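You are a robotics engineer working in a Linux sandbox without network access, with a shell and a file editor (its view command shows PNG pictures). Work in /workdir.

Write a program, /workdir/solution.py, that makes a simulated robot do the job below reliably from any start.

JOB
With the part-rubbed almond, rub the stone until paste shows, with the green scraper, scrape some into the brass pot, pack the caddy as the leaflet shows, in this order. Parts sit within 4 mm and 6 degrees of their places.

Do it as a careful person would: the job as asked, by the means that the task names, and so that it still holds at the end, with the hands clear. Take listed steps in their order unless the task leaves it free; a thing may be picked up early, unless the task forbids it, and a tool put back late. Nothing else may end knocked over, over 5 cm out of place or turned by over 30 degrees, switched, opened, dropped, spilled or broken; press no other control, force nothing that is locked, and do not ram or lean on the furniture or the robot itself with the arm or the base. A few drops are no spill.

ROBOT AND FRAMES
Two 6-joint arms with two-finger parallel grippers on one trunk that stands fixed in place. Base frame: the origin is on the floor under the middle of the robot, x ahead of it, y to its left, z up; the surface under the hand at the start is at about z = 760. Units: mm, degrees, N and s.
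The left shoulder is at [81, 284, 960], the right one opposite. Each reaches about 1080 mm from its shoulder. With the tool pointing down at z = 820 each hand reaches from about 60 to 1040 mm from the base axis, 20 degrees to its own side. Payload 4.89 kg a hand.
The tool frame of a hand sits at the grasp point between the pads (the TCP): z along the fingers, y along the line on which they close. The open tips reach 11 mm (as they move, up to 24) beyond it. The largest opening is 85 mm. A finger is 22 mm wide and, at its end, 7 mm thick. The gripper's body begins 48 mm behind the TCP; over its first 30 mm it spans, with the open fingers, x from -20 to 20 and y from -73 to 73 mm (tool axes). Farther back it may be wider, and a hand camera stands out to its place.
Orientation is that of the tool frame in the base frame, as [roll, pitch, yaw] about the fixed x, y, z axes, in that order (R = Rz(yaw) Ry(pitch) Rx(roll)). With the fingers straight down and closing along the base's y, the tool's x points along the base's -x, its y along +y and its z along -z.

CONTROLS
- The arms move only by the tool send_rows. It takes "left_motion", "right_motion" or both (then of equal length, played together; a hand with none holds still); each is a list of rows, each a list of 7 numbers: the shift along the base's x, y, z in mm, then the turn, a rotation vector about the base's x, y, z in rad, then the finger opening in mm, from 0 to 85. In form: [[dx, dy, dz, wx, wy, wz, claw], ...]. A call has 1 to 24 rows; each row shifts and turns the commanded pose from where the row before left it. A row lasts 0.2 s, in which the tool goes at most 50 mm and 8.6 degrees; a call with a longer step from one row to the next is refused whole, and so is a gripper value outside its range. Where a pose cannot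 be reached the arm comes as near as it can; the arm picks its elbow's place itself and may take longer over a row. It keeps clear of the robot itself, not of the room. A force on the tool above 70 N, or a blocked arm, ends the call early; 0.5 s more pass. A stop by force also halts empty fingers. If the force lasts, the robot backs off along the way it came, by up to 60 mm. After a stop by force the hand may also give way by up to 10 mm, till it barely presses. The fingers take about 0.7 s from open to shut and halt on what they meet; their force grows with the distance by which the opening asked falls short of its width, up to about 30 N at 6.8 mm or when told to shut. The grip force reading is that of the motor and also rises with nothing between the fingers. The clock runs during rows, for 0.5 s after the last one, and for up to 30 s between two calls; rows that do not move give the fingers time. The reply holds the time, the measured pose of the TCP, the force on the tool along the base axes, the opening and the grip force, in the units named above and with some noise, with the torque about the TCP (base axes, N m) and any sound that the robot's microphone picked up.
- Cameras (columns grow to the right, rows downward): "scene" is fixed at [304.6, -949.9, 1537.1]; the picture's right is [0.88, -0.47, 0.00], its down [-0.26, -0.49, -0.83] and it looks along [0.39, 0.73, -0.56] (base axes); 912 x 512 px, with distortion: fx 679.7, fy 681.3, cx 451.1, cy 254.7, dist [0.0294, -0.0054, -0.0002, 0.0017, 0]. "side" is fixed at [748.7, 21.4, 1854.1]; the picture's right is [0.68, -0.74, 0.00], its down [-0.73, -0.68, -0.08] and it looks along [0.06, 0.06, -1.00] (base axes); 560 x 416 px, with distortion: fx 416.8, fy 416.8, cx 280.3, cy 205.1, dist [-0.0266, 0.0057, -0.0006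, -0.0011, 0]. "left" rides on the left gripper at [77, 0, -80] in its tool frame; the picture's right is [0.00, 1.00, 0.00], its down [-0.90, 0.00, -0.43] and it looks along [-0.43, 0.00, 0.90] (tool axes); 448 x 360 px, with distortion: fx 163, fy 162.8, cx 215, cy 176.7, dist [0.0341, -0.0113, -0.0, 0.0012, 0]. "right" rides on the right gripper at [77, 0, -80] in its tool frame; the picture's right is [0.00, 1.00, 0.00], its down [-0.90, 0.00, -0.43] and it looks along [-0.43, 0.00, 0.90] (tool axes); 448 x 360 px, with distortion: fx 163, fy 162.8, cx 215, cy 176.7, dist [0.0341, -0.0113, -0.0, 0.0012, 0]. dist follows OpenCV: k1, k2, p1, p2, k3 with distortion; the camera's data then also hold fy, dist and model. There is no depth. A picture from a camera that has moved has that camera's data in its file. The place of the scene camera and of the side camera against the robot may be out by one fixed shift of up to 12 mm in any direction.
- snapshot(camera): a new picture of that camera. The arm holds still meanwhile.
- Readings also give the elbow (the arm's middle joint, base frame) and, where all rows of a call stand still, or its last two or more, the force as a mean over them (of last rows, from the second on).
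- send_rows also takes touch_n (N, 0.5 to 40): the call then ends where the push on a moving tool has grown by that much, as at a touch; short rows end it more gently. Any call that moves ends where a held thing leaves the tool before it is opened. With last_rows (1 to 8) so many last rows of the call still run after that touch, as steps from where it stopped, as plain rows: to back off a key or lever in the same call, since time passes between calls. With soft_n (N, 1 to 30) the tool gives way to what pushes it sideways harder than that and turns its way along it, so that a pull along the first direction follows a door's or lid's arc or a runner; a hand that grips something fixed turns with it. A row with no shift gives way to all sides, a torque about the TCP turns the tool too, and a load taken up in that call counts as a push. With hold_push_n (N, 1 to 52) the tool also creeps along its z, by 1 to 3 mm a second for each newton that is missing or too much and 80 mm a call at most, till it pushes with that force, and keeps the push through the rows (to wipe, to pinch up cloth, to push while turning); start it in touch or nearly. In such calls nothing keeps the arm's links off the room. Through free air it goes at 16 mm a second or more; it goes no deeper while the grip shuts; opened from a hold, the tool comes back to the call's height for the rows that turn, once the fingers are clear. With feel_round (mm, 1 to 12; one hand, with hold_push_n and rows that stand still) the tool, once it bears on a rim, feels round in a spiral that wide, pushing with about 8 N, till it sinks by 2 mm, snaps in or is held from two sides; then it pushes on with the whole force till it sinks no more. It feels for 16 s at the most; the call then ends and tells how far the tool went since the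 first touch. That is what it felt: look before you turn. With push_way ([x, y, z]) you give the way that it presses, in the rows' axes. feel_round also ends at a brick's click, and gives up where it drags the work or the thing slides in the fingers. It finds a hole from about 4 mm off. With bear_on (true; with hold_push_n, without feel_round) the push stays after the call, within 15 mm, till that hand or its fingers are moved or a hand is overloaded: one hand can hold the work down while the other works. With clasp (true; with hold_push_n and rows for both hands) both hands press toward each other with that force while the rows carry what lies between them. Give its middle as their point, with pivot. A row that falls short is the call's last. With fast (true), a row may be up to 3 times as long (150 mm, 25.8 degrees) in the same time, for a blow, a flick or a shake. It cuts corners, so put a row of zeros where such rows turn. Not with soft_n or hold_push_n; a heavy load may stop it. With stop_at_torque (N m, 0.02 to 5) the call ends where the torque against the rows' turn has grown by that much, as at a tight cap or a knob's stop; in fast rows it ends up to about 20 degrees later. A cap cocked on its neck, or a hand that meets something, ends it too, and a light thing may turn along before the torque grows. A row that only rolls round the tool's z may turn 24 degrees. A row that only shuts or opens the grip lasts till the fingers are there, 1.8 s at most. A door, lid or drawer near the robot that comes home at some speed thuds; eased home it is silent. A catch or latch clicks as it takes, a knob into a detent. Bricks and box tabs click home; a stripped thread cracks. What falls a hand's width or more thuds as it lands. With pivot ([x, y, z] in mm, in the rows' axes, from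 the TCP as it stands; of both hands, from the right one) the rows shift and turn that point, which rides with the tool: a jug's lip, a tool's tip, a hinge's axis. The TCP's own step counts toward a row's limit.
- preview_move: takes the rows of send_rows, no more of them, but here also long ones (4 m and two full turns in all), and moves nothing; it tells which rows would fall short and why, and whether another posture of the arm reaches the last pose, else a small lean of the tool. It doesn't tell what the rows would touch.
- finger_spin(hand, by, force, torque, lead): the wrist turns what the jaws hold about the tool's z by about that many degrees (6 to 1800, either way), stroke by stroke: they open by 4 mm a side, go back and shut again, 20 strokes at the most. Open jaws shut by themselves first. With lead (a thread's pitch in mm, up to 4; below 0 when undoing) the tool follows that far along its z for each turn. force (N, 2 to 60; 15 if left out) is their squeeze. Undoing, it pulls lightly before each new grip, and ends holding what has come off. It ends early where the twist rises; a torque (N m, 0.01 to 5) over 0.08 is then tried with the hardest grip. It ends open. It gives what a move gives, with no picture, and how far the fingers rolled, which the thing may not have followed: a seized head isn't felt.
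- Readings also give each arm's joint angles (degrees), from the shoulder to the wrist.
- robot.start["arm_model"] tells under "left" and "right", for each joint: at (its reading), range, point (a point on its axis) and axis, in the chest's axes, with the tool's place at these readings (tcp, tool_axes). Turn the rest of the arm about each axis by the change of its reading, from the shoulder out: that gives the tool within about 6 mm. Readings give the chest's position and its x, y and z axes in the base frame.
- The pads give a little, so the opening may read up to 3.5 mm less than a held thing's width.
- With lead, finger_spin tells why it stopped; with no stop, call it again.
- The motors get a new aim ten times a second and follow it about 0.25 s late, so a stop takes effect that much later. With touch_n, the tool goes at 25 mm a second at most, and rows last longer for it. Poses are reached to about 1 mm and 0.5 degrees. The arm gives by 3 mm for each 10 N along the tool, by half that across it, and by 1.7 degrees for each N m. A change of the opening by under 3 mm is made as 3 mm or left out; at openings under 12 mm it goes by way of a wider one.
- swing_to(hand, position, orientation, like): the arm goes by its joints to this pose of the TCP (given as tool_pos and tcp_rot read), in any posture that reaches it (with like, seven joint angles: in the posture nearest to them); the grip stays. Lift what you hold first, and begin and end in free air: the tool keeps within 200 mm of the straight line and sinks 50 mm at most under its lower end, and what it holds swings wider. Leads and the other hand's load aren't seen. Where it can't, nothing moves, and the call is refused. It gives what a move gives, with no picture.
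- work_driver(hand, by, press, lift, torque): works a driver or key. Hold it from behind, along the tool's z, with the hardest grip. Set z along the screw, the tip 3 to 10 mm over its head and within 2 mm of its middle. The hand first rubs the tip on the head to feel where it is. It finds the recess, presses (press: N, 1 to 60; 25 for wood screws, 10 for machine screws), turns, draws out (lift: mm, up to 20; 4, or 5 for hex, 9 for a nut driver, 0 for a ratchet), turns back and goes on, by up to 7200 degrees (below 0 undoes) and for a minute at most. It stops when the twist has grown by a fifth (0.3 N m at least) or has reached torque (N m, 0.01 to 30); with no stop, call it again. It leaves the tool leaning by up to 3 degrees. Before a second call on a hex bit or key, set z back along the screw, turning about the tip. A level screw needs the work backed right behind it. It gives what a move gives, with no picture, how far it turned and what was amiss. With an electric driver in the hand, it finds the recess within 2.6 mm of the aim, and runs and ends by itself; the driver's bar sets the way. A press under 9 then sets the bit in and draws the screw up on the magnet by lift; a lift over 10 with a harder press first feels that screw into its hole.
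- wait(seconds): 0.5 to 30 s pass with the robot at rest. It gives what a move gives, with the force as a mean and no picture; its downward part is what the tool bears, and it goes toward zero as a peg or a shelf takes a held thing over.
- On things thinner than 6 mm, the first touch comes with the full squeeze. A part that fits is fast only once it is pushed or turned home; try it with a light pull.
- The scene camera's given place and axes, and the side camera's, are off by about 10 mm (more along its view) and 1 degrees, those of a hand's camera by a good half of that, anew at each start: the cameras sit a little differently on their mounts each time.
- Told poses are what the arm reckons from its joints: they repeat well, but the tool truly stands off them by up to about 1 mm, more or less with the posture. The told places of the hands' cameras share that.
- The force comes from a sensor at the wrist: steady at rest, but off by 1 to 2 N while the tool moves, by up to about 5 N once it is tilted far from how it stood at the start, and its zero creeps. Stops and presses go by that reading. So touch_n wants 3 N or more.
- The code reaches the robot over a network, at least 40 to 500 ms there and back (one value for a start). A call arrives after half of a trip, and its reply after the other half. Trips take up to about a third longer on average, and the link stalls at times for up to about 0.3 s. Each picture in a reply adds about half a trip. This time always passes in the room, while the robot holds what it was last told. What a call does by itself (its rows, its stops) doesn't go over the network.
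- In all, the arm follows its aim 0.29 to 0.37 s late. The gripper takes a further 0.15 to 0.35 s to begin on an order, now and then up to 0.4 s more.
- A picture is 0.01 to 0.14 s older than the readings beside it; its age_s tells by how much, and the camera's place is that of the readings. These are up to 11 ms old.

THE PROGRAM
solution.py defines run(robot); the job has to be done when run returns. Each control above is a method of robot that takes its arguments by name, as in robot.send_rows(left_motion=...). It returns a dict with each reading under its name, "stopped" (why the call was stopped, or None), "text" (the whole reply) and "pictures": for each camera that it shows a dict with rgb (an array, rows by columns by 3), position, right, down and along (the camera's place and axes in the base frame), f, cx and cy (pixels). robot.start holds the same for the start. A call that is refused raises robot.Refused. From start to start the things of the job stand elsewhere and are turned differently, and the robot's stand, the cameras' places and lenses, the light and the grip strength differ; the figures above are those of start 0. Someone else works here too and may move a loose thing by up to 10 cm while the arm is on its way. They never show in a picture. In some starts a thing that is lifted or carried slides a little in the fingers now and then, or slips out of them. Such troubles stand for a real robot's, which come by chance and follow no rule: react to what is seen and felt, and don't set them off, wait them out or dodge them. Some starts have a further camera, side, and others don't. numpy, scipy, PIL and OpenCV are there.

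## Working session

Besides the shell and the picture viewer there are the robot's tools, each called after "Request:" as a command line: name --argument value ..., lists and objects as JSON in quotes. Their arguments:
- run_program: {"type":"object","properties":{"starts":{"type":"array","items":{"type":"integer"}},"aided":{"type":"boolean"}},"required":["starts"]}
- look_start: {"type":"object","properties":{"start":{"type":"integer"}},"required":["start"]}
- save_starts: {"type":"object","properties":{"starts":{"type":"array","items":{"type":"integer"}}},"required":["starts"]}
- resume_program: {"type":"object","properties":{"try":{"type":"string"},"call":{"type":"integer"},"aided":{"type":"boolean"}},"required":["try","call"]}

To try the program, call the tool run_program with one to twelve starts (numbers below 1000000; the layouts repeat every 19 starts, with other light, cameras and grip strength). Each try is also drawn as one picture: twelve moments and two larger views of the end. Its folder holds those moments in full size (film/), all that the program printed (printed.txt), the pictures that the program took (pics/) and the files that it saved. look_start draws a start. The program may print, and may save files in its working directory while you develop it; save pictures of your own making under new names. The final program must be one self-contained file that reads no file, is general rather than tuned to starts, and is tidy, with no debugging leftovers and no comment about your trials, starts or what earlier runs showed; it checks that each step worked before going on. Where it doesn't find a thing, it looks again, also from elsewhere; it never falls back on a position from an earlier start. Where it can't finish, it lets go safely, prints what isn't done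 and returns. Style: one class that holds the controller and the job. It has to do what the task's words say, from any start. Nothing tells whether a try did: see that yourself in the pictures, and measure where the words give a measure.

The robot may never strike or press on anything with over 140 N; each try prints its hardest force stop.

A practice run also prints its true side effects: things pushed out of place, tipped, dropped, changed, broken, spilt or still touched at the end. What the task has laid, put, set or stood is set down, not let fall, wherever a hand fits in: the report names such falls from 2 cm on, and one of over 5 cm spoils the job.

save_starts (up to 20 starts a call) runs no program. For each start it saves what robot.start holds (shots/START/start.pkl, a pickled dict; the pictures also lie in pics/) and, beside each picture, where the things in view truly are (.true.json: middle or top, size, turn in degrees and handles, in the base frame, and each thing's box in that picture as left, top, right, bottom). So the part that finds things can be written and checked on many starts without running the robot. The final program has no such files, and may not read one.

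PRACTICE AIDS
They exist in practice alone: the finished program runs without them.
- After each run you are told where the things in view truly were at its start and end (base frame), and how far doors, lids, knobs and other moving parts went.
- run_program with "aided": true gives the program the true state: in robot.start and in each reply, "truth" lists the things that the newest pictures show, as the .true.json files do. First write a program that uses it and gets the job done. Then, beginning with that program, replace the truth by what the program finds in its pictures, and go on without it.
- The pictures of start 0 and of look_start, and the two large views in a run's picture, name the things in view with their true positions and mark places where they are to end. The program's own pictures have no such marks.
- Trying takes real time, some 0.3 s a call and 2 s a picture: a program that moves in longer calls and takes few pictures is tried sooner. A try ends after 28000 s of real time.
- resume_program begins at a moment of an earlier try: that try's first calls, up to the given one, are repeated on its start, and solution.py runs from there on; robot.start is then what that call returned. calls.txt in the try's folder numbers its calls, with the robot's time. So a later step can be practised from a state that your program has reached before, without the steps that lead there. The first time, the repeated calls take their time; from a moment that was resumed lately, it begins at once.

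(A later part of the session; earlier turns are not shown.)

```bash
cd /workdir && ls && wc -l src/* && cat src/a_base.py
```

```text
__pycache__
e17.py
e18.py
e19.py
e20.py
exp1.py
exp10.py
exp11.py
exp12.py
exp13.py
exp14.py
exp15.py
exp16.py
exp2.py
exp3.py
exp4.py
exp5.py
exp6.py
exp7.py
exp8.py
exp9.py
head.py
lib0.py
log.txt
mk.sh
pics
runs
shots
solution.py
src
src_old5
src_old6
start0
tmp
  523 src/a_base.py
  125 src/b_plan.py
  662 src/c_job.py
   90 src/z_dbg.py
   20 src/z_plan.py
 1420 total
"""Rubs the almond to paste on the stone, scrapes paste into the pot and packs the caddy.

Poses are 4 x 4 matrices in the base frame; lengths are in mm, angles in degrees.
A thing's own frame lies in the middle of its underside, with x along its length.
"""
from itertools import product
from types import SimpleNamespace

import cv2
import numpy as np
from scipy import ndimage
from scipy.optimize import least_squares
from scipy.spatial.distance import cdist
from scipy.spatial.transform import Rotation

TABLE_Z, BOARD_Z, WALL_Z, STONE_Z, POT_FLOOR_Z = 760.0, 770.0, 776.0, 775.2, 764.0
SIDE = {"left": 1, "right": -1}
OTHER = {"left": "right", "right": "left"}
CAMERA = np.array([77.0, 0.0, -80.0])


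# ------------------------------------------------------------------ geometry

def turn(axis, angle):
    return Rotation.from_euler(axis, angle, degrees=True).as_matrix()


def frame(axes, origin):
    pose = np.eye(4)
    pose[:3, :3], pose[:3, 3] = axes, origin
    return pose


def level(xy, z, yaw=0.0):
    return frame(turn("z", yaw), [xy[0], xy[1], z])


def moved(pose, shift):
    return frame(pose[:3, :3], pose[:3, 3] + shift)


def raised(pose, height):
    return moved(pose, [0.0, 0.0, height])


def apply(pose, points):
    return np.asarray(points, float) @ pose[:3, :3].T + pose[:3, 3]


def way(angle):
    return np.array([np.cos(np.radians(angle)), np.sin(np.radians(angle)), 0.0])


def bearing(vector):
    return np.degrees(np.arctan2(vector[1], vector[0]))


def wrap(angle, period=360.0):
    return (angle + period / 2) % period - period / 2


def apart(a, b):
    """Horizontal distance between two poses."""
    return np.linalg.norm(a[:2, 3] - b[:2, 3])


# ------------------------------------------------------------------ arm and hand

def tool_pose(point, heading, lean=0.0, at=(0.0, 0.0, 0.0)):
    """The pose that puts the tool's point `at` on `point`. The camera faces along `heading`,
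    and the fingers point down and by `lean` toward `heading`."""
    axes = turn("z", heading) @ np.diag([-1.0, 1.0, -1.0]) @ turn("y", -lean)
    return frame(axes, np.asarray(point, float) - axes @ at)


def tip_length(gap):
    """How far the fingertips reach beyond the TCP at this opening."""
    return np.sqrt(57.5 ** 2 - (gap / 2 - 5.5) ** 2) - 33.2


def shoulder(hand):
    return np.array([60.0, 420.0 * SIDE[hand], 960.0])


def outward(hand, point):
    return bearing(np.asarray(point)[:2] - shoulder(hand)[:2])


def arm_plane(hand, pose):
    """Bearing of the arm's upright plane, the direction of the wrist link and its inner end."""
    wrist = pose[:3, 3] - 242.0 * pose[:3, 2] - shoulder(hand)
    plane = bearing(wrist) + SIDE[hand] * np.degrees(np.arcsin(127.0 / max(np.hypot(*wrist[:2]), 127.0)))
    link = np.cross(pose[:3, 2], way(plane + 90))
    link /= np.linalg.norm(link)
    return plane, link, wrist - 100.0 * link + 127.0 * SIDE[hand] * way(plane + 90)


def reaches(hand, *poses):
    for pose in poses:
        _, link, inner = arm_plane(hand, pose)
        if not 280 < np.linalg.norm(inner) < 811 or link @ pose[:3, 0] > np.cos(np.radians(14)):
            return False
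    return True


def heading_and_tilt(hand, pose):
    """The heading is counted so that the way between two of them never crosses the wrist's stop."""
    axis = np.cross([0.0, 0.0, -1.0], pose[:3, 2])
    tilt = axis / max(np.linalg.norm(axis), 1e-9) * np.arctan2(np.linalg.norm(axis), -pose[2, 2])
    upright = Rotation.from_rotvec(-tilt).as_matrix()
    middle = bearing(upright @ arm_plane(hand, pose)[1])
    return middle + wrap(bearing(upright @ -pose[:3, 0]) - middle), tilt


def path_steps(hand, poses, pace):
    """Shifts and turns of at most `pace` mm and 8 degrees that lead through the poses."""
    steps = []
    for start, goal in zip(poses, poses[1:]):
        (heading0, tilt0), (heading1, tilt1) = heading_and_tilt(hand, start), heading_and_tilt(hand, goal)
        shift = goal[:3, 3] - start[:3, 3]
        angle = abs(heading1 - heading0) + np.degrees(np.linalg.norm(tilt1 - tilt0))
        count = int(max(np.linalg.norm(shift) / pace, angle / 8)) + 1
        turns = [Rotation.from_rotvec(tilt0 + (tilt1 - tilt0) * t)
                 * Rotation.from_euler("z", heading0 + (heading1 - heading0) * t, degrees=True)
                 for t in np.linspace(0, 1, count + 1)]
        steps += [np.r_[shift / count, (after * before.inv()).as_rotvec()] for before, after in zip(turns, turns[1:])]
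    return steps


def hand_balls(poses, gap):
    """Balls (x, y, z, radius) that cover a nearly shut hand, its camera and its wrist at these poses."""
    finger = [(6, 4, 19, 5.5), (6, 5, 9, 6.5), (6, 9, -2, 8), (6, 17, -15, 8), (6, 25, -26, 8), (13, 8, -20, 8),
              (13, 8, -35, 8), (2, 34, -39, 9), (2, 43, -52, 9), (5, 51, -66, 9), (2, 18, -68, 21)]
    balls = [(ahead * x, side * (gap / 2 + y), z, r) for x, y, z, r in finger for side in (-1, 1) for ahead in (-1, 1)]
    balls += [(-45, y, z, 15) for y in (-9, 9) for z in (-96, -110)]
    balls += [(0, 0, -120, 42), (0, 0, -155, 42), (0, 0, -195, 45), (0, 0, -245, 60), (84, 0, -102, 27)]
    balls = np.array(balls, float)
    return np.vstack([np.c_[apply(pose, balls[:, :3]), balls[:, 3]] for pose in poses])


def clearance(one, other):
    return (cdist(one[:, :3], other[:, :3]) - one[:, 3:] - other[:, 3]).min()


# ------------------------------------------------------------------ the things

def prism(stations, bottom, top):
    """Corners of an upright prism; stations are (x, half width)."""
    return np.array([(x, side * y, z) for x, y in stations for side in (-1, 1) for z in (bottom, top)], float)


def disc(radius, bottom, top):
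    return np.array([radius * way(a) + [0, 0, z] for a in range(0, 360, 8) for z in (bottom, top)])


def spindle(stations, middle, squash=1.0, boxy=1.0):
    """Points on a rounded body along x; stations are (x, half width)."""
    ring = np.array([way(a)[:2] for a in range(0, 360, 15)])
    ring = np.sign(ring) * np.abs(ring) ** boxy
    return np.array([(x, r * c, max(middle + squash * r * s, 0.0)) for x, r in stations for c, s in ring])


def oval(length, width):
    angles = np.radians(np.arange(0, 181, 12))
    return list(zip(length / 2 * np.cos(angles), width / 2 * np.sin(angles)))


def kind(hue, solids, period, **more):
    """hue: log(R/G) and log(G/B) against the table's; period: the turn after which it looks the same."""
    points = np.vstack(solids)
    return SimpleNamespace(hue=np.array(hue), solids=solids, period=period, height=points[:, 2].max(),
                           radius=np.hypot(points[:, 0], points[:, 1]).max(), **more)


# In the leaflet's order. sure: the share of its outline that must be seen to know it;
# width: between the pads; shut: the opening asked, wider for what is brittle;
# hold: where along its length it is gripped; tips: the fingertips' height on it;
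# slot: its place in the caddy's frame; wall: how far it sinks into that place.
PARTS = {
    "pot": kind((0.36, 1.2), [np.vstack([disc(25.5, 23, 25), disc(21, 0, 1)])], 0,
                sure=0.5, width=52, shut=46, hold=0, tips=12.5, slot=(108, 12, 10), wall=9),
    "lid": kind((0.31, 1.05), [disc(26.4, 4.5, 6), disc(7, 6, 26)], 0,
                sure=0.65, width=14, shut=9, hold=0, tips=14, slot=(108, 12, 30), wall=6),
    "nutmeg": kind((0.35, 0.43), [spindle(oval(25.5, 19.5), 8, 0.93)], 180,
                   sure=0.8, width=19.5, shut=16.8, hold=0, tips=3.8, slot=(40, 28, 10), wall=4),
    "turmeric": kind((0.38, 0.95), [spindle([(-27, 1.5), (-25, 4.6), (-17, 6.8), (14, 6.7), (22, 5.2), (27, 1.8)],
                                            6.5)], 180,
                     sure=0.65, width=14, shut=11.3, hold=0, tips=1.8, slot=(4, -37, 10), wall=6),
    "sandalwood": kind((0.31, 0.58), [spindle([(-42.7, 6.6), (-38, 8), (-24, 9.1), (24, 9.1), (38, 8), (42.7, 6.6)],
                                              8.5, 0.93, 0.5)], 180,
                       sure=0.65, width=18.5, shut=14, hold=0, tips=2, slot=(-96, -37, 10), wall=6),
    "scraper": kind((-0.76, 0.63), [prism([(-60, 6.9), (12, 6.9)], 0, 13.7),
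                                    prism([(12, 7), (28, 10), (60, 10)], 0, 1.5)], 360,
                    sure=0.65, width=14, shut=0, hold=-8, tips=1.8, slot=(-78, 2, 10), wall=6),
    "spatula": kind((0.5, 0.0), [prism([(-63, 5.3), (22, 5.3)], 0, 7.5),
                                 prism([(22, 5.3), (39, 11.5), (57, 11.5), (61, 9.5), (63, 5.5)], 0, 2)], 360,
                    sure=0.65, width=11, shut=6, hold=-8, tips=1.5, slot=(-75, 41, 10), wall=6),
}
ALMOND = kind((0.52, 0.72), [spindle(oval(23.3, 11.4), 3.5, 0.6)], 180)
CADDY = kind((0.44, 0.55), [prism([(-149.3, 59.4), (149.3, 59.4)], 0, 10)], 180)
# The caddy's lettering: middle of the ink, length, and the part that covers it.
LABELS = [((-77.1, 40.8), 56, "spatula"), ((-78.1, 2.0), 56, "scraper"), ((-97.6, -37.7), 47, "sandalwood"),
          ((4.2, -37.4), 53, "turmeric"), ((40.1, 1.9), 43, None), ((107.9, -25.9), 36, None)]
TABLE_HUES = [np.zeros(2)]
WOOD_HUES = [CADDY.hue, 0.72 * CADDY.hue]
STONE_HUES = [np.array([0.12, 0.55]), np.array([0.05, 0.22])]


# ------------------------------------------------------------------ pictures

def hue_of(rgb):
    log = np.log(np.maximum(rgb, 0) + 0.025)
    return np.stack([log[..., 0] - log[..., 1], log[..., 1] - log[..., 2]], axis=-1)


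def make_view(picture, mount):
    """A picture scaled so that the table is (1, 1, 1), with its camera's data."""
    rgb = np.asarray(picture["rgb"], np.float32)
    told = frame(np.transpose([picture[k] for k in ("right", "down", "along")]), picture["position"])
    lens = np.array([[picture["f"], 0, picture["cx"]], [0, picture.get("fy", picture["f"]), picture["cy"]], [0, 0, 1]])
    view = SimpleNamespace(rgb=rgb, told=told, pose=remount(told, mount), lens=lens,
                           dist=np.array(picture.get("dist", np.zeros(5)), float))
    colours = sample(view, grid(level((780, np.clip(told[1, 3], -300, 300)), TABLE_Z), 240, 300, 6)).reshape(-1, 3)
    colours = colours[colours.min(axis=1) > 50]
    hues, middle, table = hue_of(colours / 160), np.array([-0.1, -0.15]), np.array([155.0, 172.0, 200.0])
    for window in (0.16, 0.12, 0.1):
        near = np.linalg.norm(hues - middle, axis=1) < window
        if near.sum() > 20:
            middle, table = np.median(hues[near], axis=0), np.median(colours[near], axis=0)
    view.rgb = (rgb / table).astype(np.float32)
    return view


def remount(told, mount):
    return told @ frame(Rotation.from_rotvec(np.radians(mount[3:])).as_matrix(), mount[:3])


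def grid(pose, half_x, half_y, step):
    x, y = np.meshgrid(step * np.arange(-round(half_x / step), round(half_x / step) + 1),
                       step * np.arange(-round(half_y / step), round(half_y / step) + 1))
    return apply(pose, np.dstack([x, y, np.zeros_like(x)]))


def sample(view, points):
    """The colours seen at a two-dimensional array of points; black outside the picture."""
    local = apply(np.linalg.inv(view.pose), points)
    x, y = (local[..., i] / np.maximum(local[..., 2], 1e-3) for i in (0, 1))
    k1, k2, p1, p2, k3 = view.dist
    r2 = x * x + y * y
    gain = 1 + r2 * (k1 + r2 * (k2 + r2 * k3))
    column = view.lens[0, 0] * (x * gain + 2 * p1 * x * y + p2 * (r2 + 2 * x * x)) + view.lens[0, 2]
    row = view.lens[1, 1] * (y * gain + p1 * (r2 + 2 * y * y) + 2 * p2 * x * y) + view.lens[1, 2]
    column, row = (np.where(r2 < 3.5, v, -9).astype(np.float32) for v in (column, row))
    return cv2.remap(view.rgb, column, row, cv2.INTER_LINEAR)


def along_ray(eye, points, z):
    """Where the rays from the eye through the points meet the height z."""
    return eye + (points - eye) * ((z - eye[2]) / (points[..., 2] - eye[2]))[..., None]


def likeness(rgb, hue):
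    """From 0 to 1: how well colours agree with a hue, which blur may have thinned with the table's."""
    size = np.linalg.norm(hue)
    seen = hue_of(rgb)
    along, across = seen @ hue / size, seen @ [-hue[1], hue[0]] / size
    miss = along - np.clip(along, 0.62 * size, 1.25 * size)
    return np.exp(-0.5 * ((miss / (0.12 * size)) ** 2 + (across / (0.03 + 0.07 * size)) ** 2)).astype(np.float32)


def is_table(rgb):
    return (np.linalg.norm(hue_of(rgb), axis=-1) < 0.13) & (rgb.min(axis=-1) > 0.4)


def spot(view, thing, centre, half_x, half_y, step, count=3):
    """Rough poses, best first, at which a patch of the thing's colour and shape lies round `centre`."""
    points = grid(raised(centre, 0.6 * thing.height), half_x, half_y, step)
    like = likeness(sample(view, points), thing.hue)
    rim = max(2, round(5 / step))
    half = int(thing.radius / step) + rim + 2
    yaws = np.arange(0, thing.period or 1, np.clip(round(90 * step / thing.radius), 3, 15))
    best, best_yaw = np.zeros_like(like), np.zeros_like(like)
    for yaw in yaws:
        shape = np.zeros((2 * half + 1,) * 2, np.uint8)
        for solid in thing.solids:
            corners = (solid @ turn("z", yaw).T)[:, :2] / step + half
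            cv2.fillConvexPoly(shape, cv2.convexHull(np.int32(np.round(corners * 8))), 1, shift=3)
        border = cv2.dilate(shape, cv2.getStructuringElement(cv2.MORPH_ELLIPSE, (2 * rim + 1,) * 2)) - shape
        score = cv2.filter2D(like, -1, np.float32(shape / shape.sum() - border / border.sum()),
                             borderType=cv2.BORDER_CONSTANT)
        best_yaw[score > best] = yaw
        best = np.maximum(best, score)
    found = []
    while len(found) < count and best.max() > 0.22:
        peak = np.unravel_index(best.argmax(), best.shape)
        found.append(level(points[peak], centre[2, 3], bearing(centre[:, 0]) + float(best_yaw[peak])))
        best[np.linalg.norm(points - points[peak], axis=2) < max(thing.radius, 20)] = 0
    return found


def outline(eye, thing, pose):
    """Points on the thing's silhouette, cast onto the level of its middle, and their outward normals."""
    z = pose[2, 3] + thing.height / 2
    hulls = [cv2.convexHull(np.float32(along_ray(eye, apply(pose, solid), z)[:, :2]))[:, 0] for solid in thing.solids]
    points, normals = [], []
    for hull in hulls:
        sides = np.roll(hull, -1, axis=0) - hull
        lengths = np.linalg.norm(sides, axis=1)
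        ends = np.cumsum(lengths)
        for run in np.arange(0.3, ends[-1], thing.radius / 30 + 0.7):
            i = np.searchsorted(ends, run)
            point = hull[i] + sides[i] * (1 - (ends[i] - run) / lengths[i])
            if all(other is hull or cv2.pointPolygonTest(other, tuple(map(float, point)), True) < -1.5
                   for other in hulls):
                points.append([*point, z])
                normals.append([sides[i, 1] / lengths[i], -sides[i, 0] / lengths[i], 0])
    return np.array(points), np.array(normals)


def edge_offsets(view, points, normals, hue, ground, span):
    """How far along each normal the thing's hue gives way to the ground's; NaN where it does not."""
    steps = np.arange(-span - 3, span + 3.01, 0.25)
    rgb = sample(view, points[:, None] + normals[:, None] * steps[:, None])
    share = (hue_of(rgb) - ground) @ (hue - ground) / np.sum((hue - ground) ** 2)
    clipped = ndimage.uniform_filter1d(np.clip(share, 0, 1), 7, axis=1)
    at = 12 + (clipped[:, 6:-18] - clipped[:, 18:-6]).argmax(axis=1)
    lines, window = np.arange(len(points))[:, None], at[:, None] + np.arange(-12, 13)
    share, rgb = share[lines, window], rgb[lines, window]
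    inner, outer = share[:, :6].mean(axis=1), share[:, -6:].mean(axis=1)
    filled = np.clip((share - outer[:, None]) / np.maximum(inner - outer, 0.1)[:, None], 0.15, 0.85)
    offsets = steps[at] + 0.25 * ((filled - 0.5) / 0.7).sum(axis=1)
    clear = (inner - outer > 0.45) & (inner > 0.55) & (rgb[:, -6:].max(axis=2).min(axis=1) > 0.22)
    clear &= np.linalg.norm(hue_of(rgb[:, -4:].mean(axis=1)) - ground, axis=1) < 0.1 + 0.12 * np.linalg.norm(hue)
    return np.where(clear, offsets, np.nan)


def fit(view, thing, pose, grounds=TABLE_HUES, spans=(6, 3, 2)):
    """Refines a pose on the silhouette. Gives the pose, the share of the outline that agrees with it,
    and by how much the silhouette is larger than it should be."""
    for span in spans:
        points, normals = outline(view.pose[:3, 3], thing, pose)
        offsets = np.full(len(points), np.nan)
        for ground in grounds:
            offsets = np.where(np.isnan(offsets), edge_offsets(view, points, normals, thing.hue, ground, span), offsets)
        seen = np.isfinite(offsets)
        if seen.sum() < 8:
            return pose, 0.0, 0.0
        arms, normals, offsets = points[seen] - pose[:3, 3], normals[seen], offsets[seen]
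        axes = turn("z", bearing(pose[:, 0]))
        slopes = np.c_[normals @ axes[:, :2], np.cross(arms, normals)[:, 2] / thing.radius, np.ones(len(arms))]
        stiffness = np.diag([0.02, 0.02, 0.02 if thing.period else 1e6, 0.02])
        weights = np.ones(len(arms))
        for scale in (2.0, 1.5, 1.0, 0.7, 0.5, 0.5):
            weighted = slopes.T * weights
            change = np.linalg.solve(weighted @ slopes + stiffness, weighted @ offsets)
            misses = offsets - slopes @ change
            weights = 1 / (1 + (misses / scale) ** 2)
        pose = frame(turn("z", np.degrees(change[2] / thing.radius)) @ pose[:3, :3],
                     pose[:3, 3] + axes[:, :2] @ change[:2])
    return pose, np.sum(np.abs(misses) < 1.0) / len(seen), change[3]


def measure(view, thing, centre, half, grounds=TABLE_HUES, least=0.55, lifts=(0,), taken=()):
    """The pose of the thing within `half` of `centre` in a near picture, or None.
    It may lie higher than `centre` by any of the lifts, but not at a place that is taken."""
    best, most = None, least
    for rough in spot(view, thing, centre, half + thing.radius, half + thing.radius, 1 if thing.radius < 20 else 2):
        for flip, lift in product((0, 180) if thing.period == 360 else (0,), lifts):
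            pose, agrees, larger = fit(view, thing, rough @ level((0, 0), lift, flip), grounds)
            if agrees > most and -1.3 < larger < 1.1 and all(apart(pose, place) > 12 for place in taken):
                best, most = pose, agrees
    return best


def find_labels(view, caddy, covered=(), margin=3.5):
    """The caddy's labels that are wholly in view: their number and their direction in the camera's frame."""
    found = []
    for number, (middle, length, cover) in enumerate(LABELS):
        place, whole = caddy @ level(middle, BOARD_Z - TABLE_Z), cover not in covered
        for extra in (margin, margin, margin, 3.5, 3.5):
            points = grid(place, length / 2 + extra, 4.5 + extra, 0.5)
            rgb = sample(view, points) + 0.01
            wood = (rgb[..., 0] > 1.28 * rgb[..., 2]) & (rgb[..., 0] > 1.05 * rgb[..., 1])
            pale = rgb[..., 2] / rgb[..., 0]
            ink = np.clip(pale - np.percentile(pale, 30) - 0.025, 0, None) * wood
            whole = whole and ink.mean() > 0.01
            if whole:
                place = frame(place[:3, :3], np.tensordot(ink, points, 2) / ink.sum())
        if whole and wood.mean() > 0.99 and ink.mean() > 0.03:
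            found.append((number, apply(np.linalg.inv(view.pose), place[:3, 3])))
    return found


def label_misses(camera, labels, caddy):
    """Weighted misses of seen labels from their places; along a word its middle is less sure."""
    misses = []
    for number, ray in labels:
        seen = apply(np.linalg.inv(caddy), along_ray(camera[:3, 3], apply(camera, ray), BOARD_Z))
        misses += list((seen[:2] - LABELS[number][0]) / [1.5 if LABELS[number][2] == "turmeric" else 0.6, 0.25])
    return misses


def find_caddy(view, centre, half_x, half_y, covered=()):
    """The caddy's pose from its outline, turned so that its lettering fits; None if it is not in view."""
    for rough in spot(view, CADDY, centre, half_x, half_y, 5):
        pose, agrees, _ = fit(view, CADDY, rough, spans=(12, 8, 8))
        ink = []
        for turned in (pose, pose @ level((0, 0), 0, 180)):
            patches = [sample(view, grid(turned @ level(middle, 10), length / 2, 7, 1)) + 0.01
                       for middle, length, cover in LABELS if cover not in covered]
            pale = np.concatenate([(rgb[..., 2] / rgb[..., 0]).ravel() for rgb in patches])
            ink.append((np.mean(np.clip(pale - 0.38, 0, 0.2) * (pale < 0.72)), turned))
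        if agrees > 0.15 and max(ink[0][0], ink[1][0]) > 0.012:
            return max(ink, key=lambda pair: pair[0])[1]
    return None


def refine_caddy(view, caddy, covered):
    """The caddy's exact pose from its outline and lettering in a near picture, or None if it is not there."""
    edged, agrees, _ = fit(view, CADDY, caddy, spans=(8, 3, 2))
    labels = find_labels(view, edged, covered, 7)
    if agrees < 0.2 or not labels:
        return None

    def misses(change):
        return np.r_[label_misses(view.pose, labels, edged @ level(change[:2], 0, change[2])),
                     change / [2.0, 0.6, 0.15]]

    solved = least_squares(misses, np.zeros(3), loss="soft_l1")
    return edged @ level(solved.x[:2], 0, solved.x[2]) if np.median(np.abs(solved.fun)) < 2 else None


def stone_like(rgb):
    hue = hue_of(rgb)
    return (hue[..., 1] > 0.11) & (hue[..., 0] > -0.08) & (rgb[..., 1] > 0.42)


def find_stone(view, centre, half_x, half_y):
    """The middle of the pale stone with its olive patch in the dark plate, or None."""
    step = 3
    points = grid(level(centre[:2, 3], STONE_Z), half_x, half_y, step)
    rgb = sample(view, points)
    hue = hue_of(rgb)
    olive = (hue[..., 1] > 0.32) & (hue[..., 1] < 0.8) & (np.abs(hue[..., 0] - 0.13) < 0.09)
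    dark = (rgb[..., 1] > 0) & (rgb[..., 1] < 0.55) & (np.linalg.norm(hue, axis=2) < 0.35)
    radius = np.linalg.norm(grid(np.eye(4), 90, 90, step), axis=2)
    shares = [cv2.filter2D(np.float32(mask), -1, np.float32(zone / zone.sum()), borderType=cv2.BORDER_CONSTANT)
              for mask, zone in ((stone_like(rgb) | olive, radius < 54), (dark, (radius > 66) & (radius < 82)),
                                 (olive, radius < 54))]
    score = shares[0] * shares[1] * np.clip(shares[2] / 0.12, 0, 1)
    if score.max() < 0.3:
        return None
    return level(points[np.unravel_index(score.argmax(), score.shape)], STONE_Z)


def refine_stone(view, stone):
    """The stone's exact middle, and the points of its edge that are in view, counted from that middle."""
    rays, runs = np.array([way(angle) for angle in range(0, 360, 5)]), np.arange(35.0, 80.0)
    middle = stone[:3, 3].copy()
    for _ in range(2):
        rgb = sample(view, middle + rays[:, None] * runs[:, None])
        green = hue_of(rgb)[..., 0] < -0.25
        ends = (~stone_like(rgb) & (hue_of(rgb)[..., 1] < 0.25) | green).argmax(axis=1)
        hidden = green[np.arange(len(rays)), np.minimum(ends + 3, len(runs) - 1)]
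        edge = (middle + rays * runs[ends][:, None])[(ends > 0) & ~hidden, :2]
        if len(edge) < 25:
            return None, None
        middle[:2] = least_squares(lambda centre: np.linalg.norm(edge - centre, axis=1) - 60, middle[:2],
                                   loss="cauchy", f_scale=3).x
    return level(middle, STONE_Z), edge - middle[:2]


def free_shifts(view, stone):
    """Shifts toward the robot by which the stone's plate can slide over bare table."""
    points = grid(level(stone[:2, 3], TABLE_Z), 240, 240, 2)
    plate = np.linalg.norm(points - points[120, 120], axis=2) < 108
    bare = ndimage.median_filter(is_table(sample(view, points)) | plate, 3)
    room, shifts = 2 * ndimage.distance_transform_edt(bare), []
    for angle in range(110, 251, 10):
        runs = np.outer(np.arange(32, 133, 4), way(angle))
        columns, rows, _ = np.int32(120.5 + runs / 2).T
        shifts += list(runs[np.logical_and.accumulate(room[rows, columns] > 93)][::-5])
    return shifts


def room_for_caddy(view, caddy, shift):
    """Whether the table is bare where the caddy would come to stand."""
    points = grid(moved(caddy, shift), 156, 66, 2)
    new = (np.abs(apply(np.linalg.inv(caddy), points))[..., :2] > (166, 68)).any(axis=2)
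    return is_table(sample(view, points))[new].mean() > 0.99


def lies_in_hand(view, scraper):
    """Whether the held scraper's handle ends where it should; it does not once the scraper has tipped in the fingers."""
    green = hue_of(sample(view, grid(scraper @ level((-60, 0), 13), 24, 2, 1)))[..., 0] < -0.3
    return 0.1 < green.mean() < 0.85


def paste_on_blade(view, scraper):
    hue = hue_of(sample(view, grid(scraper @ level((53, 0), 2), 4, 7, 1)))
    return np.mean((hue[..., 0] > -0.25) & (hue[..., 1] > 0.1)) > 0.04


def paste_in_pot(view, pot):
    """The width of the grey dab on the pot's floor."""
    points = grid(raised(pot, 5), 16, 16, 0.5)
    grey = (hue_of(sample(view, points))[..., 1] < 0.55) & (np.linalg.norm(points - points[32, 32], axis=2) < 16)
    return np.sqrt(grey.sum() / np.pi)


def sits(view, name, caddy):
    """Whether a picture from above shows the part in its place in the caddy."""
    part = PARTS[name]
    slot = caddy @ level(part.slot[:2], part.slot[2])
    if name == "nutmeg":    # nearly as brown as the wood, but greyer and more shaded
        body, wood = sample(view, grid(raised(slot, 12), 6, 5, 1)), sample(view, grid(caddy @ level((3, 25), 10), 10, 15, 1))
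        shades = sample(view, grid(raised(slot, 12), 8, 12, 1))[..., 0]
        greyer = (hue_of(wood.mean(axis=(0, 1))) - hue_of(body.mean(axis=(0, 1))))[0]
        return greyer > 0.025 and shades.std() > 0.24 * shades.mean()
    if name == "lid" and paste_in_pot(view, raised(slot, -20)) > 8:
        return False
    pose, agrees, _ = fit(view, part, slot, WOOD_HUES, (4, 2))
    return agrees > 0.36 and apart(pose, slot) < 4 and abs(wrap(bearing(pose[:, 0]) - bearing(slot[:, 0]))) < 5
```

```bash
cd /workdir && cat src/b_plan.py
```

```text
# ------------------------------------------------------------------ plans

NEST_GAP = 8.5          # the almond wedges between fingertips this far apart
HOLD_GAP = 13.0
RUB_FORCE = 4.5
RUB_SWING = 15.0
RUBS, LEAST_RUBS = 40, 10       # of four strokes to and fro each
LEAST_DAB, GOOD_DAB = 10.0, 18.0
FINGERTIP = (11.0, 0.0, 24.3)
BLADE_EDGE = (60.0, 0.0, 0.0)
CADDY_SHIFT = np.array([-42.0, 0.0, 0.0])
WORK_AREA = level((760, -80), TABLE_Z)


def best(options):
    """The rest of the option whose first item is the greatest, or None."""
    return max(options, key=lambda option: option[0])[1:] if options else None


def stretch(hand, poses):
    return max(np.linalg.norm(arm_plane(hand, pose)[2]) for pose in poses)


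def plan_grip(name, pose, goal=None, hands=tuple(SIDE), headings=(0, 180)):
    """The hand and grip, as upright and easy as can be, that reach a part and its goal; or None."""
    part, options = PARTS[name], []
    ends = [pose] if goal is None else [pose, goal if part.period else frame(pose[:3, :3], goal[:3, 3])]
    for lean in (0, 8, -8, 16, -16, 24, -24):
        tips = (part.hold, 0, part.tips + 11 * abs(np.sin(np.radians(lean))))
        for hand in hands:
            for heading in headings if part.period else range(0, 360, 15):
                grip = tool_pose(tips, heading, lean, (0, 0, tip_length(part.width)))
                poses = [raised(end @ grip, height) for end in ends for height in (0, 70)]
                if reaches(hand, *poses):
                    twist = max(abs(heading_and_tilt(hand, each)[0]) for each in poses)
                    options.append((-stretch(hand, poses) - 0.5 * twist - 40 * abs(lean), hand, grip))
    return best(options)


def plan_scraper_grip(pose):
    """The scraper is held with its blade under the camera, by the hand on the pot's side if that reaches it."""
    return plan_grip("scraper", pose, None, ("right",), (180,)) or plan_grip("scraper", pose, None, ("left",), (180,))


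def press_pose(stone, edge, place, side):
    """The pose that sets the fingertips on the stone near its edge at the bearing `place`, the hand leaning to `side`."""
    near = edge[np.abs(wrap(bearing(edge.T) - place)) < 15]
    radius = np.linalg.norm(near, axis=1).min() if len(near) > 2 else 50
    return tool_pose(stone[:3, 3] + (min(radius, 59) - 11) * way(place), side + 180, 44, FINGERTIP)


def plan_hold(hand, stone, edge, obstacles):
    """The room that is left, and the pose in which this hand holds the stone down farthest from the obstacles."""
    options = []
    for place in SIDE[hand] * np.arange(70, 191, 10):
        for side in SIDE[hand] * np.arange(90, 171, 10):
            pose = press_pose(stone, edge, place, side)
            if abs(place - side) <= 30 and reaches(hand, pose, raised(pose, 50)):
                room = clearance(hand_balls([pose], HOLD_GAP), obstacles)
                options.append((room - 0.02 * abs(place - side), room, pose))
    return best(options) or (-np.inf, None)


def nest_pose(point, heading, lean):
    """The pose in which an almond at this point sits between the fingertips: at their middle, or at their low corners."""
    return tool_pose([point[0], point[1], STONE_Z + 2.5], heading, lean, (np.clip(2 * lean, -12, 12), 0, 24.2))


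def plan_rub(stone, edge, almond):
    """Which hand rubs and how, where the almond is left afterwards, and where the other hand holds the stone."""
    plans = [SimpleNamespace(hand=None, worth=-np.inf)]
    start, across = almond[:3, 3], almond[:3, 1] * np.sign(almond[1, 1])
    central = start + across * ((stone[:3, 3] - start) @ across)
    for hand, flip, (patch, aside) in product(SIDE, (0, 180), ((-7, -36), (-7, 23), (0, -31), (0, 31))):
        plan = SimpleNamespace(hand=hand, heading=bearing(almond[:, 0]) + flip,
                               patch=central + patch * across, aside=central + aside * across)
        points = start, plan.aside, plan.patch - RUB_SWING * across, plan.patch + RUB_SWING * across
        for plan.lean in sorted(range(-24, 25, 3), key=abs):
            poses = [raised(nest_pose(point, plan.heading, plan.lean), height) for point in points for height in (0, 20)]
            if reaches(hand, *poses):
                room, plan.hold = plan_hold(OTHER[hand], stone, edge, hand_balls(poses, NEST_GAP + 2))
                plan.worth = (min(3 * room - 12, room, 10) - 2 * abs(plan.lean) - 0.5 * patch - 0.03 * aside
                              + 0.5 * way(plan.heading)[0] - 0.5 * max(stretch(hand, poses) - 802, 0))
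                plans += [plan] if room > -2 else []
                break
    return max(plans, key=lambda plan: plan.worth)


def plan_scrape(hand, grip, stone, edge, middle, almond):
    """Strokes of the blade that cover the rubbed patch and spare the almond, and where the other hand holds the stone."""
    body = np.zeros((0, 3)) if almond is None else apply(almond, ALMOND.solids[0][::6])
    options = []
    for swing, slope in product((0, 15, 30, 45), (32, 38, 44, 50)):
        heading = outward(hand, middle) - SIDE[hand] * swing
        ahead, across = way(heading), way(heading + 90)
        strokes, covered = [], 0
        for lane in (0, -13, 13):
            points = middle + lane * across + np.outer(np.arange(22, -25, -2), ahead)
            poses = [blade_pose(grip, point, heading, slope) for point in points]
            free = [reaches(hand, pose) and np.linalg.norm(point - stone[:3, 3]) < 38
                    and not np.any((np.abs((body - point) @ across) < 12.5) & (np.abs((body - point) @ ahead - 3) < 7))
                    for point, pose in zip(points, poses)]
            for piece, in ndimage.find_objects(ndimage.label(free)[0]):
                if len(poses[piece]) > 6:
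                    strokes.append((poses[piece][0], poses[piece][-1]))
                    covered += len(poses[piece])
        if strokes:
            swept = [moved(first, share * (last - first)[:3, 3] + [0, 0, height])
                     for (first, last), share, height in product(strokes, (0, 0.5, 1), (0, 15))]
            obstacles = np.vstack([hand_balls(swept, 14), np.c_[body, np.full(len(body), -4)]]
                                  + [[*apply(pose @ np.linalg.inv(grip), (55, 0, 0)), 9] for pose in swept])
            room, hold = plan_hold(OTHER[hand], stone, edge, obstacles)
            if room > 0:
                options.append((covered + 4 * min(room, 7) - 0.3 * abs(slope - 38), strokes, hold))
    return best(options)


def blade_pose(grip, point, heading, slope):
    """The pose that sets the blade's edge on a point, the handle rising by `slope` toward `heading`."""
    inside = np.linalg.inv(grip)
    return tool_pose(point, heading, slope - np.degrees(np.arcsin(inside[2, 0])), apply(inside, BLADE_EDGE))
```

```bash
cd /workdir && sed -n 1,340p src/c_job.py
```

```text
# ------------------------------------------------------------------ the job

class Job:
    """Controller and job. A step that goes wrong raises RuntimeError and is tried again."""

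    def __init__(self, robot):
        self.robot = robot
        self.readings = robot.start
        self.claw = {hand: 85.0 for hand in SIDE}
        self.mount = {hand: np.zeros(6) for hand in SIDE}
        self.held = {hand: None for hand in SIDE}       # (name, tool pose in the part's frame)
        self.steadying = None                           # the hand that holds the stone down
        self.waiting = None                             # where the other hand is clear of it
        self.places = {}                                # where each thing was last known to be
        self.homes = {}                                 # where each part last lay free on the table
        self.edge = None                                # of the stone, from its middle
        self.patch = None                               # what was rubbed, from the stone's middle
        self.slides = []                                # the stone's place before each slide
        self.room_made = False
        self.view = None                                # the picture in which a thing was last located
        self.rubs_left = RUBS
        self.packed = []
        self.wide_views = [make_view(picture, np.zeros(6)) for picture in robot.start["pictures"].values()]

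    def run(self):
        steps = [("find the caddy", self.survey), ("rub the stone", self.rub),
                 ("scrape paste into the pot", self.fill_pot), ("put the stone back", self.return_stone)]
        steps += [("pack the " + name, lambda name=name: self.pack(name)) for name in PARTS]
        undone, stuck = [], False
        for words, step in steps:
            if stuck or not self.attempt(words, step):
                undone.append(words)
                stuck = stuck or step != self.return_stone
        self.clear_hands()
        print("Not done: " + ", ".join(undone) if undone else "Done.")

    def attempt(self, words, step):
        for _ in range(8):
            try:
                step()
                return True
            except (RuntimeError, self.robot.Refused) as trouble:
                print(f"Trying to {words}: {trouble}")
                self.clear_hands()
        return False

    def clear_hands(self):
        """Sets down what is held and takes both hands out of the way."""
        for _ in range(4):
            try:
                self.release_stone()
                for hand in SIDE:
                    if self.held[hand]:
                        self.set_down(hand)
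                    self.park(hand)
                return
            except (RuntimeError, self.robot.Refused) as trouble:
                print(f"Clearing the hands: {trouble}")

    # -------------------------------------------------------------- moving

    def pose(self, hand):
        return frame(turn("xyz", self.readings[hand + "_tcp_rot"]), self.readings[hand + "_tool_pos"])

    def force(self, hand):
        return np.array(self.readings[hand + "_wrist_force"])

    def grips(self, hand, width):
        """Whether the fingers squeeze something of about this width."""
        return -8 < self.readings[hand + "_finger_gap"] - width < 5 and self.readings[hand + "_gripper_force"] > 1.5

    def send(self, hand, steps, **options):
        """Plays the steps and tells why they were stopped, if they were."""
        for first in range(0, len(steps), 24):
            rows = [[*map(float, np.r_[step, 0, 0, 0][:6]), float(self.claw[hand])] for step in steps[first:first + 24]]
            self.readings = self.robot.send_rows(**{hand + "_motion": rows}, **options)
            if self.held[hand] and not self.grips(hand, PARTS[self.held[hand][0]].width):
                raise RuntimeError(f"the {self.forget_load(hand)} slipped out of the fingers")
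            if self.readings["stopped"]:
                return self.readings["stopped"]
        return None

    def forget_load(self, hand):
        """Notes that the held part now lies under the hand, and tells its name."""
        (name, grip), self.held[hand] = self.held[hand], None
        lying = self.pose(hand) @ np.linalg.inv(grip)
        self.places[name] = level(lying[:2, 3], TABLE_Z, bearing(lying[:, 0]))
        return name

    def move(self, hand, *goals, pace=45):
        for _ in range(4):
            stopped = self.send(hand, path_steps(hand, [self.pose(hand), *goals], pace))
            if not stopped:
                return
            if "left the tool" not in stopped:
                break
        raise RuntimeError(stopped)

    def settle(self, hand, goal):
        """Takes out what is left of the way to a pose."""
        for _ in range(2):
            off = np.linalg.inv(goal) @ self.pose(hand)
            if apart(goal, self.pose(hand)) > 0.5 or Rotation.from_matrix(off[:3, :3]).magnitude() > 0.007:
                self.move(hand, goal)

    def feel(self, hand, goal, pace=2.0, force=3):
        """Moves slowly toward the goal and tells whether something was touched on the way."""
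        return bool(self.send(hand, path_steps(hand, [self.pose(hand), goal], pace), touch_n=force))

    def grip(self, hand, opening):
        self.claw[hand] = opening
        self.send(hand, [np.zeros(6)])

    def lowest(self, hand, pose):
        """Height of the lowest point of the fingers and of what they hold."""
        points = np.array([[-11, 0, 24], [11, 0, 24]], float)
        if self.held[hand]:
            name, grip = self.held[hand]
            points = np.vstack([points, apply(np.linalg.inv(grip), np.vstack(PARTS[name].solids))])
        return apply(pose, points)[:, 2].min()

    def at_height(self, hand, pose, height):
        return raised(pose, height - self.lowest(hand, pose))

    def clear_height(self, hand, *poses):
        """A height that is free along the way through these poses; things are carried no higher than they must be."""
        if not self.held[hand]:
            return TABLE_Z + 70
        way_points = np.linspace(poses[0][:2, 3], poses[-1][:2, 3], 30)
        if "pot" in self.packed and np.linalg.norm(way_points - self.slot("pot")[:2, 3], axis=1).min() < 110:
            return TABLE_Z + (68 if "lid" in self.packed else 46)
        return TABLE_Z + 42

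    def travel(self, hand, goal, opening=None):
        """Goes up, across and down to the goal, after the other hand has made way."""
        if self.steadying is None:
            self.park(OTHER[hand])
        self.cross(hand, goal, opening)

    def cross(self, hand, goal, opening=None, height=None):
        start = self.pose(hand)
        height = height or self.clear_height(hand, start, goal)
        over = [self.at_height(hand, pose, height) for pose in (start, goal) if self.lowest(hand, pose) < height - 2]
        if self.lowest(hand, start) < height - 15:
            self.move(hand, over.pop(0), pace=15)
        if opening is not None and not self.held[hand]:
            self.claw[hand] = opening
        self.move(hand, *over, *over[-1:], goal, pace=30 if self.held[hand] else 45)

    def park(self, hand):
        rest = tool_pose((470, 590 * SIDE[hand], 1000), 0)
        if apart(self.pose(hand), rest) > 30:
            self.cross(hand, rest, 85)

    # -------------------------------------------------------------- looking

    def snap(self, camera):
        picture = self.robot.snapshot(camera=camera)["pictures"][camera]
        return make_view(picture, self.mount.get(camera, np.zeros(6)))

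    def look(self, hand, point, heading, height=175, aside=0.0):
        """A picture of a point on the table from as nearly above it as the arm allows."""
        eye = np.array([point[0], point[1], TABLE_Z + height])
        poses = (tool_pose(eye - short * way(heading + swing), heading + swing, lean, CAMERA + [0, aside, 0])
                 for short, lean in ((18, 0), (60, 0), (100, 12), (140, 25), (220, 25))
                 for swing in (0, 30, -30, 60, -60, 90, -90, 120, -120, 150, -150, 180))
        pose = next((pose for pose in poses if reaches(hand, pose)), None)
        if pose is None:
            raise RuntimeError("a thing lies out of reach")
        self.travel(hand, raised(pose, max(0, self.clear_height(hand, pose) - self.lowest(hand, pose))), 85)
        return self.snap(hand)

    def still_there(self, hand, thing, pose, least):
        """A last look from where the hand is, since someone may have moved the thing while it was on its way."""
        seen, agrees, _ = fit(self.snap(hand), thing, pose)
        return agrees > least and apart(seen, pose) < max(3.8, thing.radius / 16)

    def nearer_hand(self, pose):
        busy = [hand for hand in SIDE if self.held[hand]]
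        return busy[0] if busy else "left" if pose[1, 3] > 0 else "right"

    def overviews(self):
        """The wide pictures at hand, then new ones from more and more places."""
        yield from list(self.wide_views)
        self.wide_views = []
        for x, y in ((600, -250), (600, 200), (760, -150), (740, 350), (480, -550), (450, 450), (720, -600), (450, -50)):
            hand = self.nearer_hand(level((x, y), TABLE_Z))
            pose = tool_pose((x, y, TABLE_Z + 320), 0, 20 if x > 700 else 5, CAMERA)
            if reaches(hand, pose):
                self.travel(hand, pose, 85)
                self.wide_views.append(self.snap(hand))
                yield self.wide_views[-1]
        yield self.snap("scene")

    def search(self, name, rough, near):
        """Looks closely where a thing was last seen, then, with empty hands, wherever a wide picture hints at it."""
        def guesses():
            yield from [self.places[name]] if name in self.places else []
            for view in [] if any(self.held.values()) else self.overviews():
                yield from (guess for guess in rough(view) if guess is not None)

        tried = []
        for guess in guesses():
            distance = min(np.linalg.norm(guess[:2, 3] - shoulder(hand)[:2]) for hand in SIDE)
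            if 330 < distance < 1130 and all(apart(guess, other) > 45 for other in tried):
                tried.append(guess)
                found = near(guess)
                if found is not None and apart(found, guess) > 30:
                    found = near(found)
                if found is not None:
                    self.places[name] = found
                    return found
        self.places.pop(name, None)
        raise RuntimeError(f"the {name} is not to be seen")

    def survey(self):
        self.locate_caddy()
        for hand in SIDE:
            self.calibrate(hand)

    def locate_caddy(self):
        def near(guess):
            hand = self.nearer_hand(guess)
            view = self.look(hand, guess[:3, 3], wrap(bearing(guess[:, 0]) + 90, 180), 175 if self.held[hand] else 250)
            return find_caddy(view, level(guess[:2, 3], TABLE_Z), 300, 300, self.packed)

        return self.search("caddy", lambda view: [find_caddy(view, WORK_AREA, 360, 680, self.packed)], near)

    def calibrate(self, hand):
        """Finds how the hand's camera sits on its mount, from the caddy's lettering seen from four sides."""
        caddy = self.places["caddy"]
        across = wrap(bearing(caddy[:, 0]) + 90, 180)
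        stands = ((across, 0), (across + 90, 60), (across + 25, 0), (across - 90, 60))
        views = [self.look(hand, caddy[:3, 3] - back * way(heading), heading) for heading, back in stands]
        told, mount, shift = [view.told for view in views], np.zeros(6), np.zeros(3)

        def misses(values):
            pose = caddy @ level(values[6:8], 0, values[8])
            return np.concatenate([values[:6] / [5, 5, 8, 0.6, 0.6, 0.6]]
                                  + [label_misses(remount(camera, values[:6]), seen, pose)
                                     for camera, seen in zip(told, labels)])

        for rough in (True, False, False):
            labels = []
            for view in views:
                view.pose, pose = remount(view.told, mount), caddy @ level(shift[:2], 0, shift[2])
                if rough:
                    pose = fit(view, CADDY, pose, spans=(20, 10, 8))[0]
                labels.append(find_labels(view, pose, self.packed, 10 if rough else 5))
            solved = least_squares(misses, np.r_[mount, shift], loss="soft_l1")
            mount, shift = solved.x[:6], solved.x[6:]
        if sum(len(seen) >= 3 for seen in labels) < 3 or np.percentile(np.abs(solved.fun), 85) > 3:
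            raise RuntimeError("the caddy's lettering does not agree between the pictures")
        self.mount[hand], self.places["caddy"] = mount, caddy @ level(shift[:2], 0, shift[2])

    def slot(self, name):
        x, y, z = PARTS[name].slot
        return self.places["caddy"] @ level((x, y), z)

    def see_slot(self, hand, name, heading, aside):
        """A near picture of a part's place; brings the caddy's pose up to date."""
        for _ in range(3):
            view = self.look(hand, self.slot(name)[:3, 3], heading, 165, aside)
            caddy = refine_caddy(view, self.places["caddy"], self.packed)
            if caddy is not None and apart(caddy, self.places["caddy"]) < 12:
                self.places["caddy"] = caddy
                return
            self.locate_caddy()
            aside = -aside
        raise RuntimeError("the caddy cannot be made out")

    def on_table(self, pose):
        """Whether a part at this pose would lie clear of the caddy and the stone's plate."""
        x, y, _ = np.abs(apply(np.linalg.inv(self.places["caddy"]), pose[:3, 3]))
        return (x > 155 or y > 65) and not ("stone" in self.places and apart(pose, self.places["stone"]) < 90)

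    def locate(self, name, planner):
        """The exact pose of a loose part, seen by the hand that `planner` would take it with."""
        part = PARTS[name]

        def near(guess):
            hand, grip = planner(guess) or (self.nearer_hand(guess), tool_pose(np.zeros(3), 0))
            self.view = self.look(hand, guess[:3, 3], heading_and_tilt(hand, guess @ grip)[0], 175,
                                  45 if self.held[hand] else 0)
            found = measure(self.view, part, level(guess[:2, 3], TABLE_Z), 110, TABLE_HUES, part.sure)
            if name in self.homes and (found is None or not self.on_table(found)):
                found = measure(self.view, part, level(guess[:2, 3], BOARD_Z), 90, TABLE_HUES + WOOD_HUES + STONE_HUES,
                                part.sure - 0.2, (0, 6), [self.slot(other) for other in self.packed])
            if found is not None and part.period == 180:
                found = level(found[:2, 3], found[2, 3], wrap(bearing(found[:, 0]), 180))
            return found

        return self.search(name, lambda view: spot(view, part, WORK_AREA, 340, 660, 2.5), near)

    def locate_stone(self):
        """Finds the stone, and the almond if it shows on it."""
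        def near(guess):
            hand = self.nearer_hand(guess)
            height, aside = (165, 85) if self.held[hand] else (190, 0)
            self.view = self.look(hand, guess[:3, 3], outward(hand, guess[:3, 3]), height, aside)
            stone = find_stone(self.view, guess, 200, 200)
            if stone is not None:
                stone, self.edge = refine_stone(self.view, stone)
            if stone is not None:
                self.places["almond"] = measure(self.view, ALMOND, stone, 50, STONE_HUES)
            return stone

        return self.search("stone", lambda view: [find_stone(view, WORK_AREA, 400, 660)], near)

    # -------------------------------------------------------------- taking and setting down

    def pick(self, name, planner):
        """Takes a part from the table and tells which hand has it."""
        for _ in range(3):
            pose = self.locate(name, planner)
            plan = planner(pose)
            if plan is None or pose[2, 3] > TABLE_Z + 1:
                self.retrieve(name, pose)
                continue
            hand, grip = plan
            self.hover(hand, name, pose @ grip)
            if not self.still_there(hand, PARTS[name], pose, 0.4):
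                continue
            if self.take(hand, name, pose, grip, 2.5):
                self.homes[name] = pose
                return hand
            self.retrieve(name, pose)
        raise RuntimeError(f"the {name} cannot be taken as it lies")

    def retrieve(self, name, pose):
        """Takes a part that lies awkwardly, in any way that works, back to where it lay free."""
        part = PARTS[name]
        changes = [level((share * part.radius, 0), 0) if part.period else level((0, 0), 0, 130 * share)
                   for share in (0, -0.45, 0.2)]
        heights = (BOARD_Z, TABLE_Z) if self.on_table(pose) else (WALL_Z, BOARD_Z, TABLE_Z + 3)
        for change, height in product(changes if name in self.homes else [], heights):
            pose = raised(pose, height - pose[2, 3])
            hand, grip = plan_grip(name, pose, self.homes[name]) or (None, None)
            if hand and reaches(hand, pose @ change @ grip):
                self.hover(hand, name, raised(pose @ change @ grip, WALL_Z + 4 - height))
```

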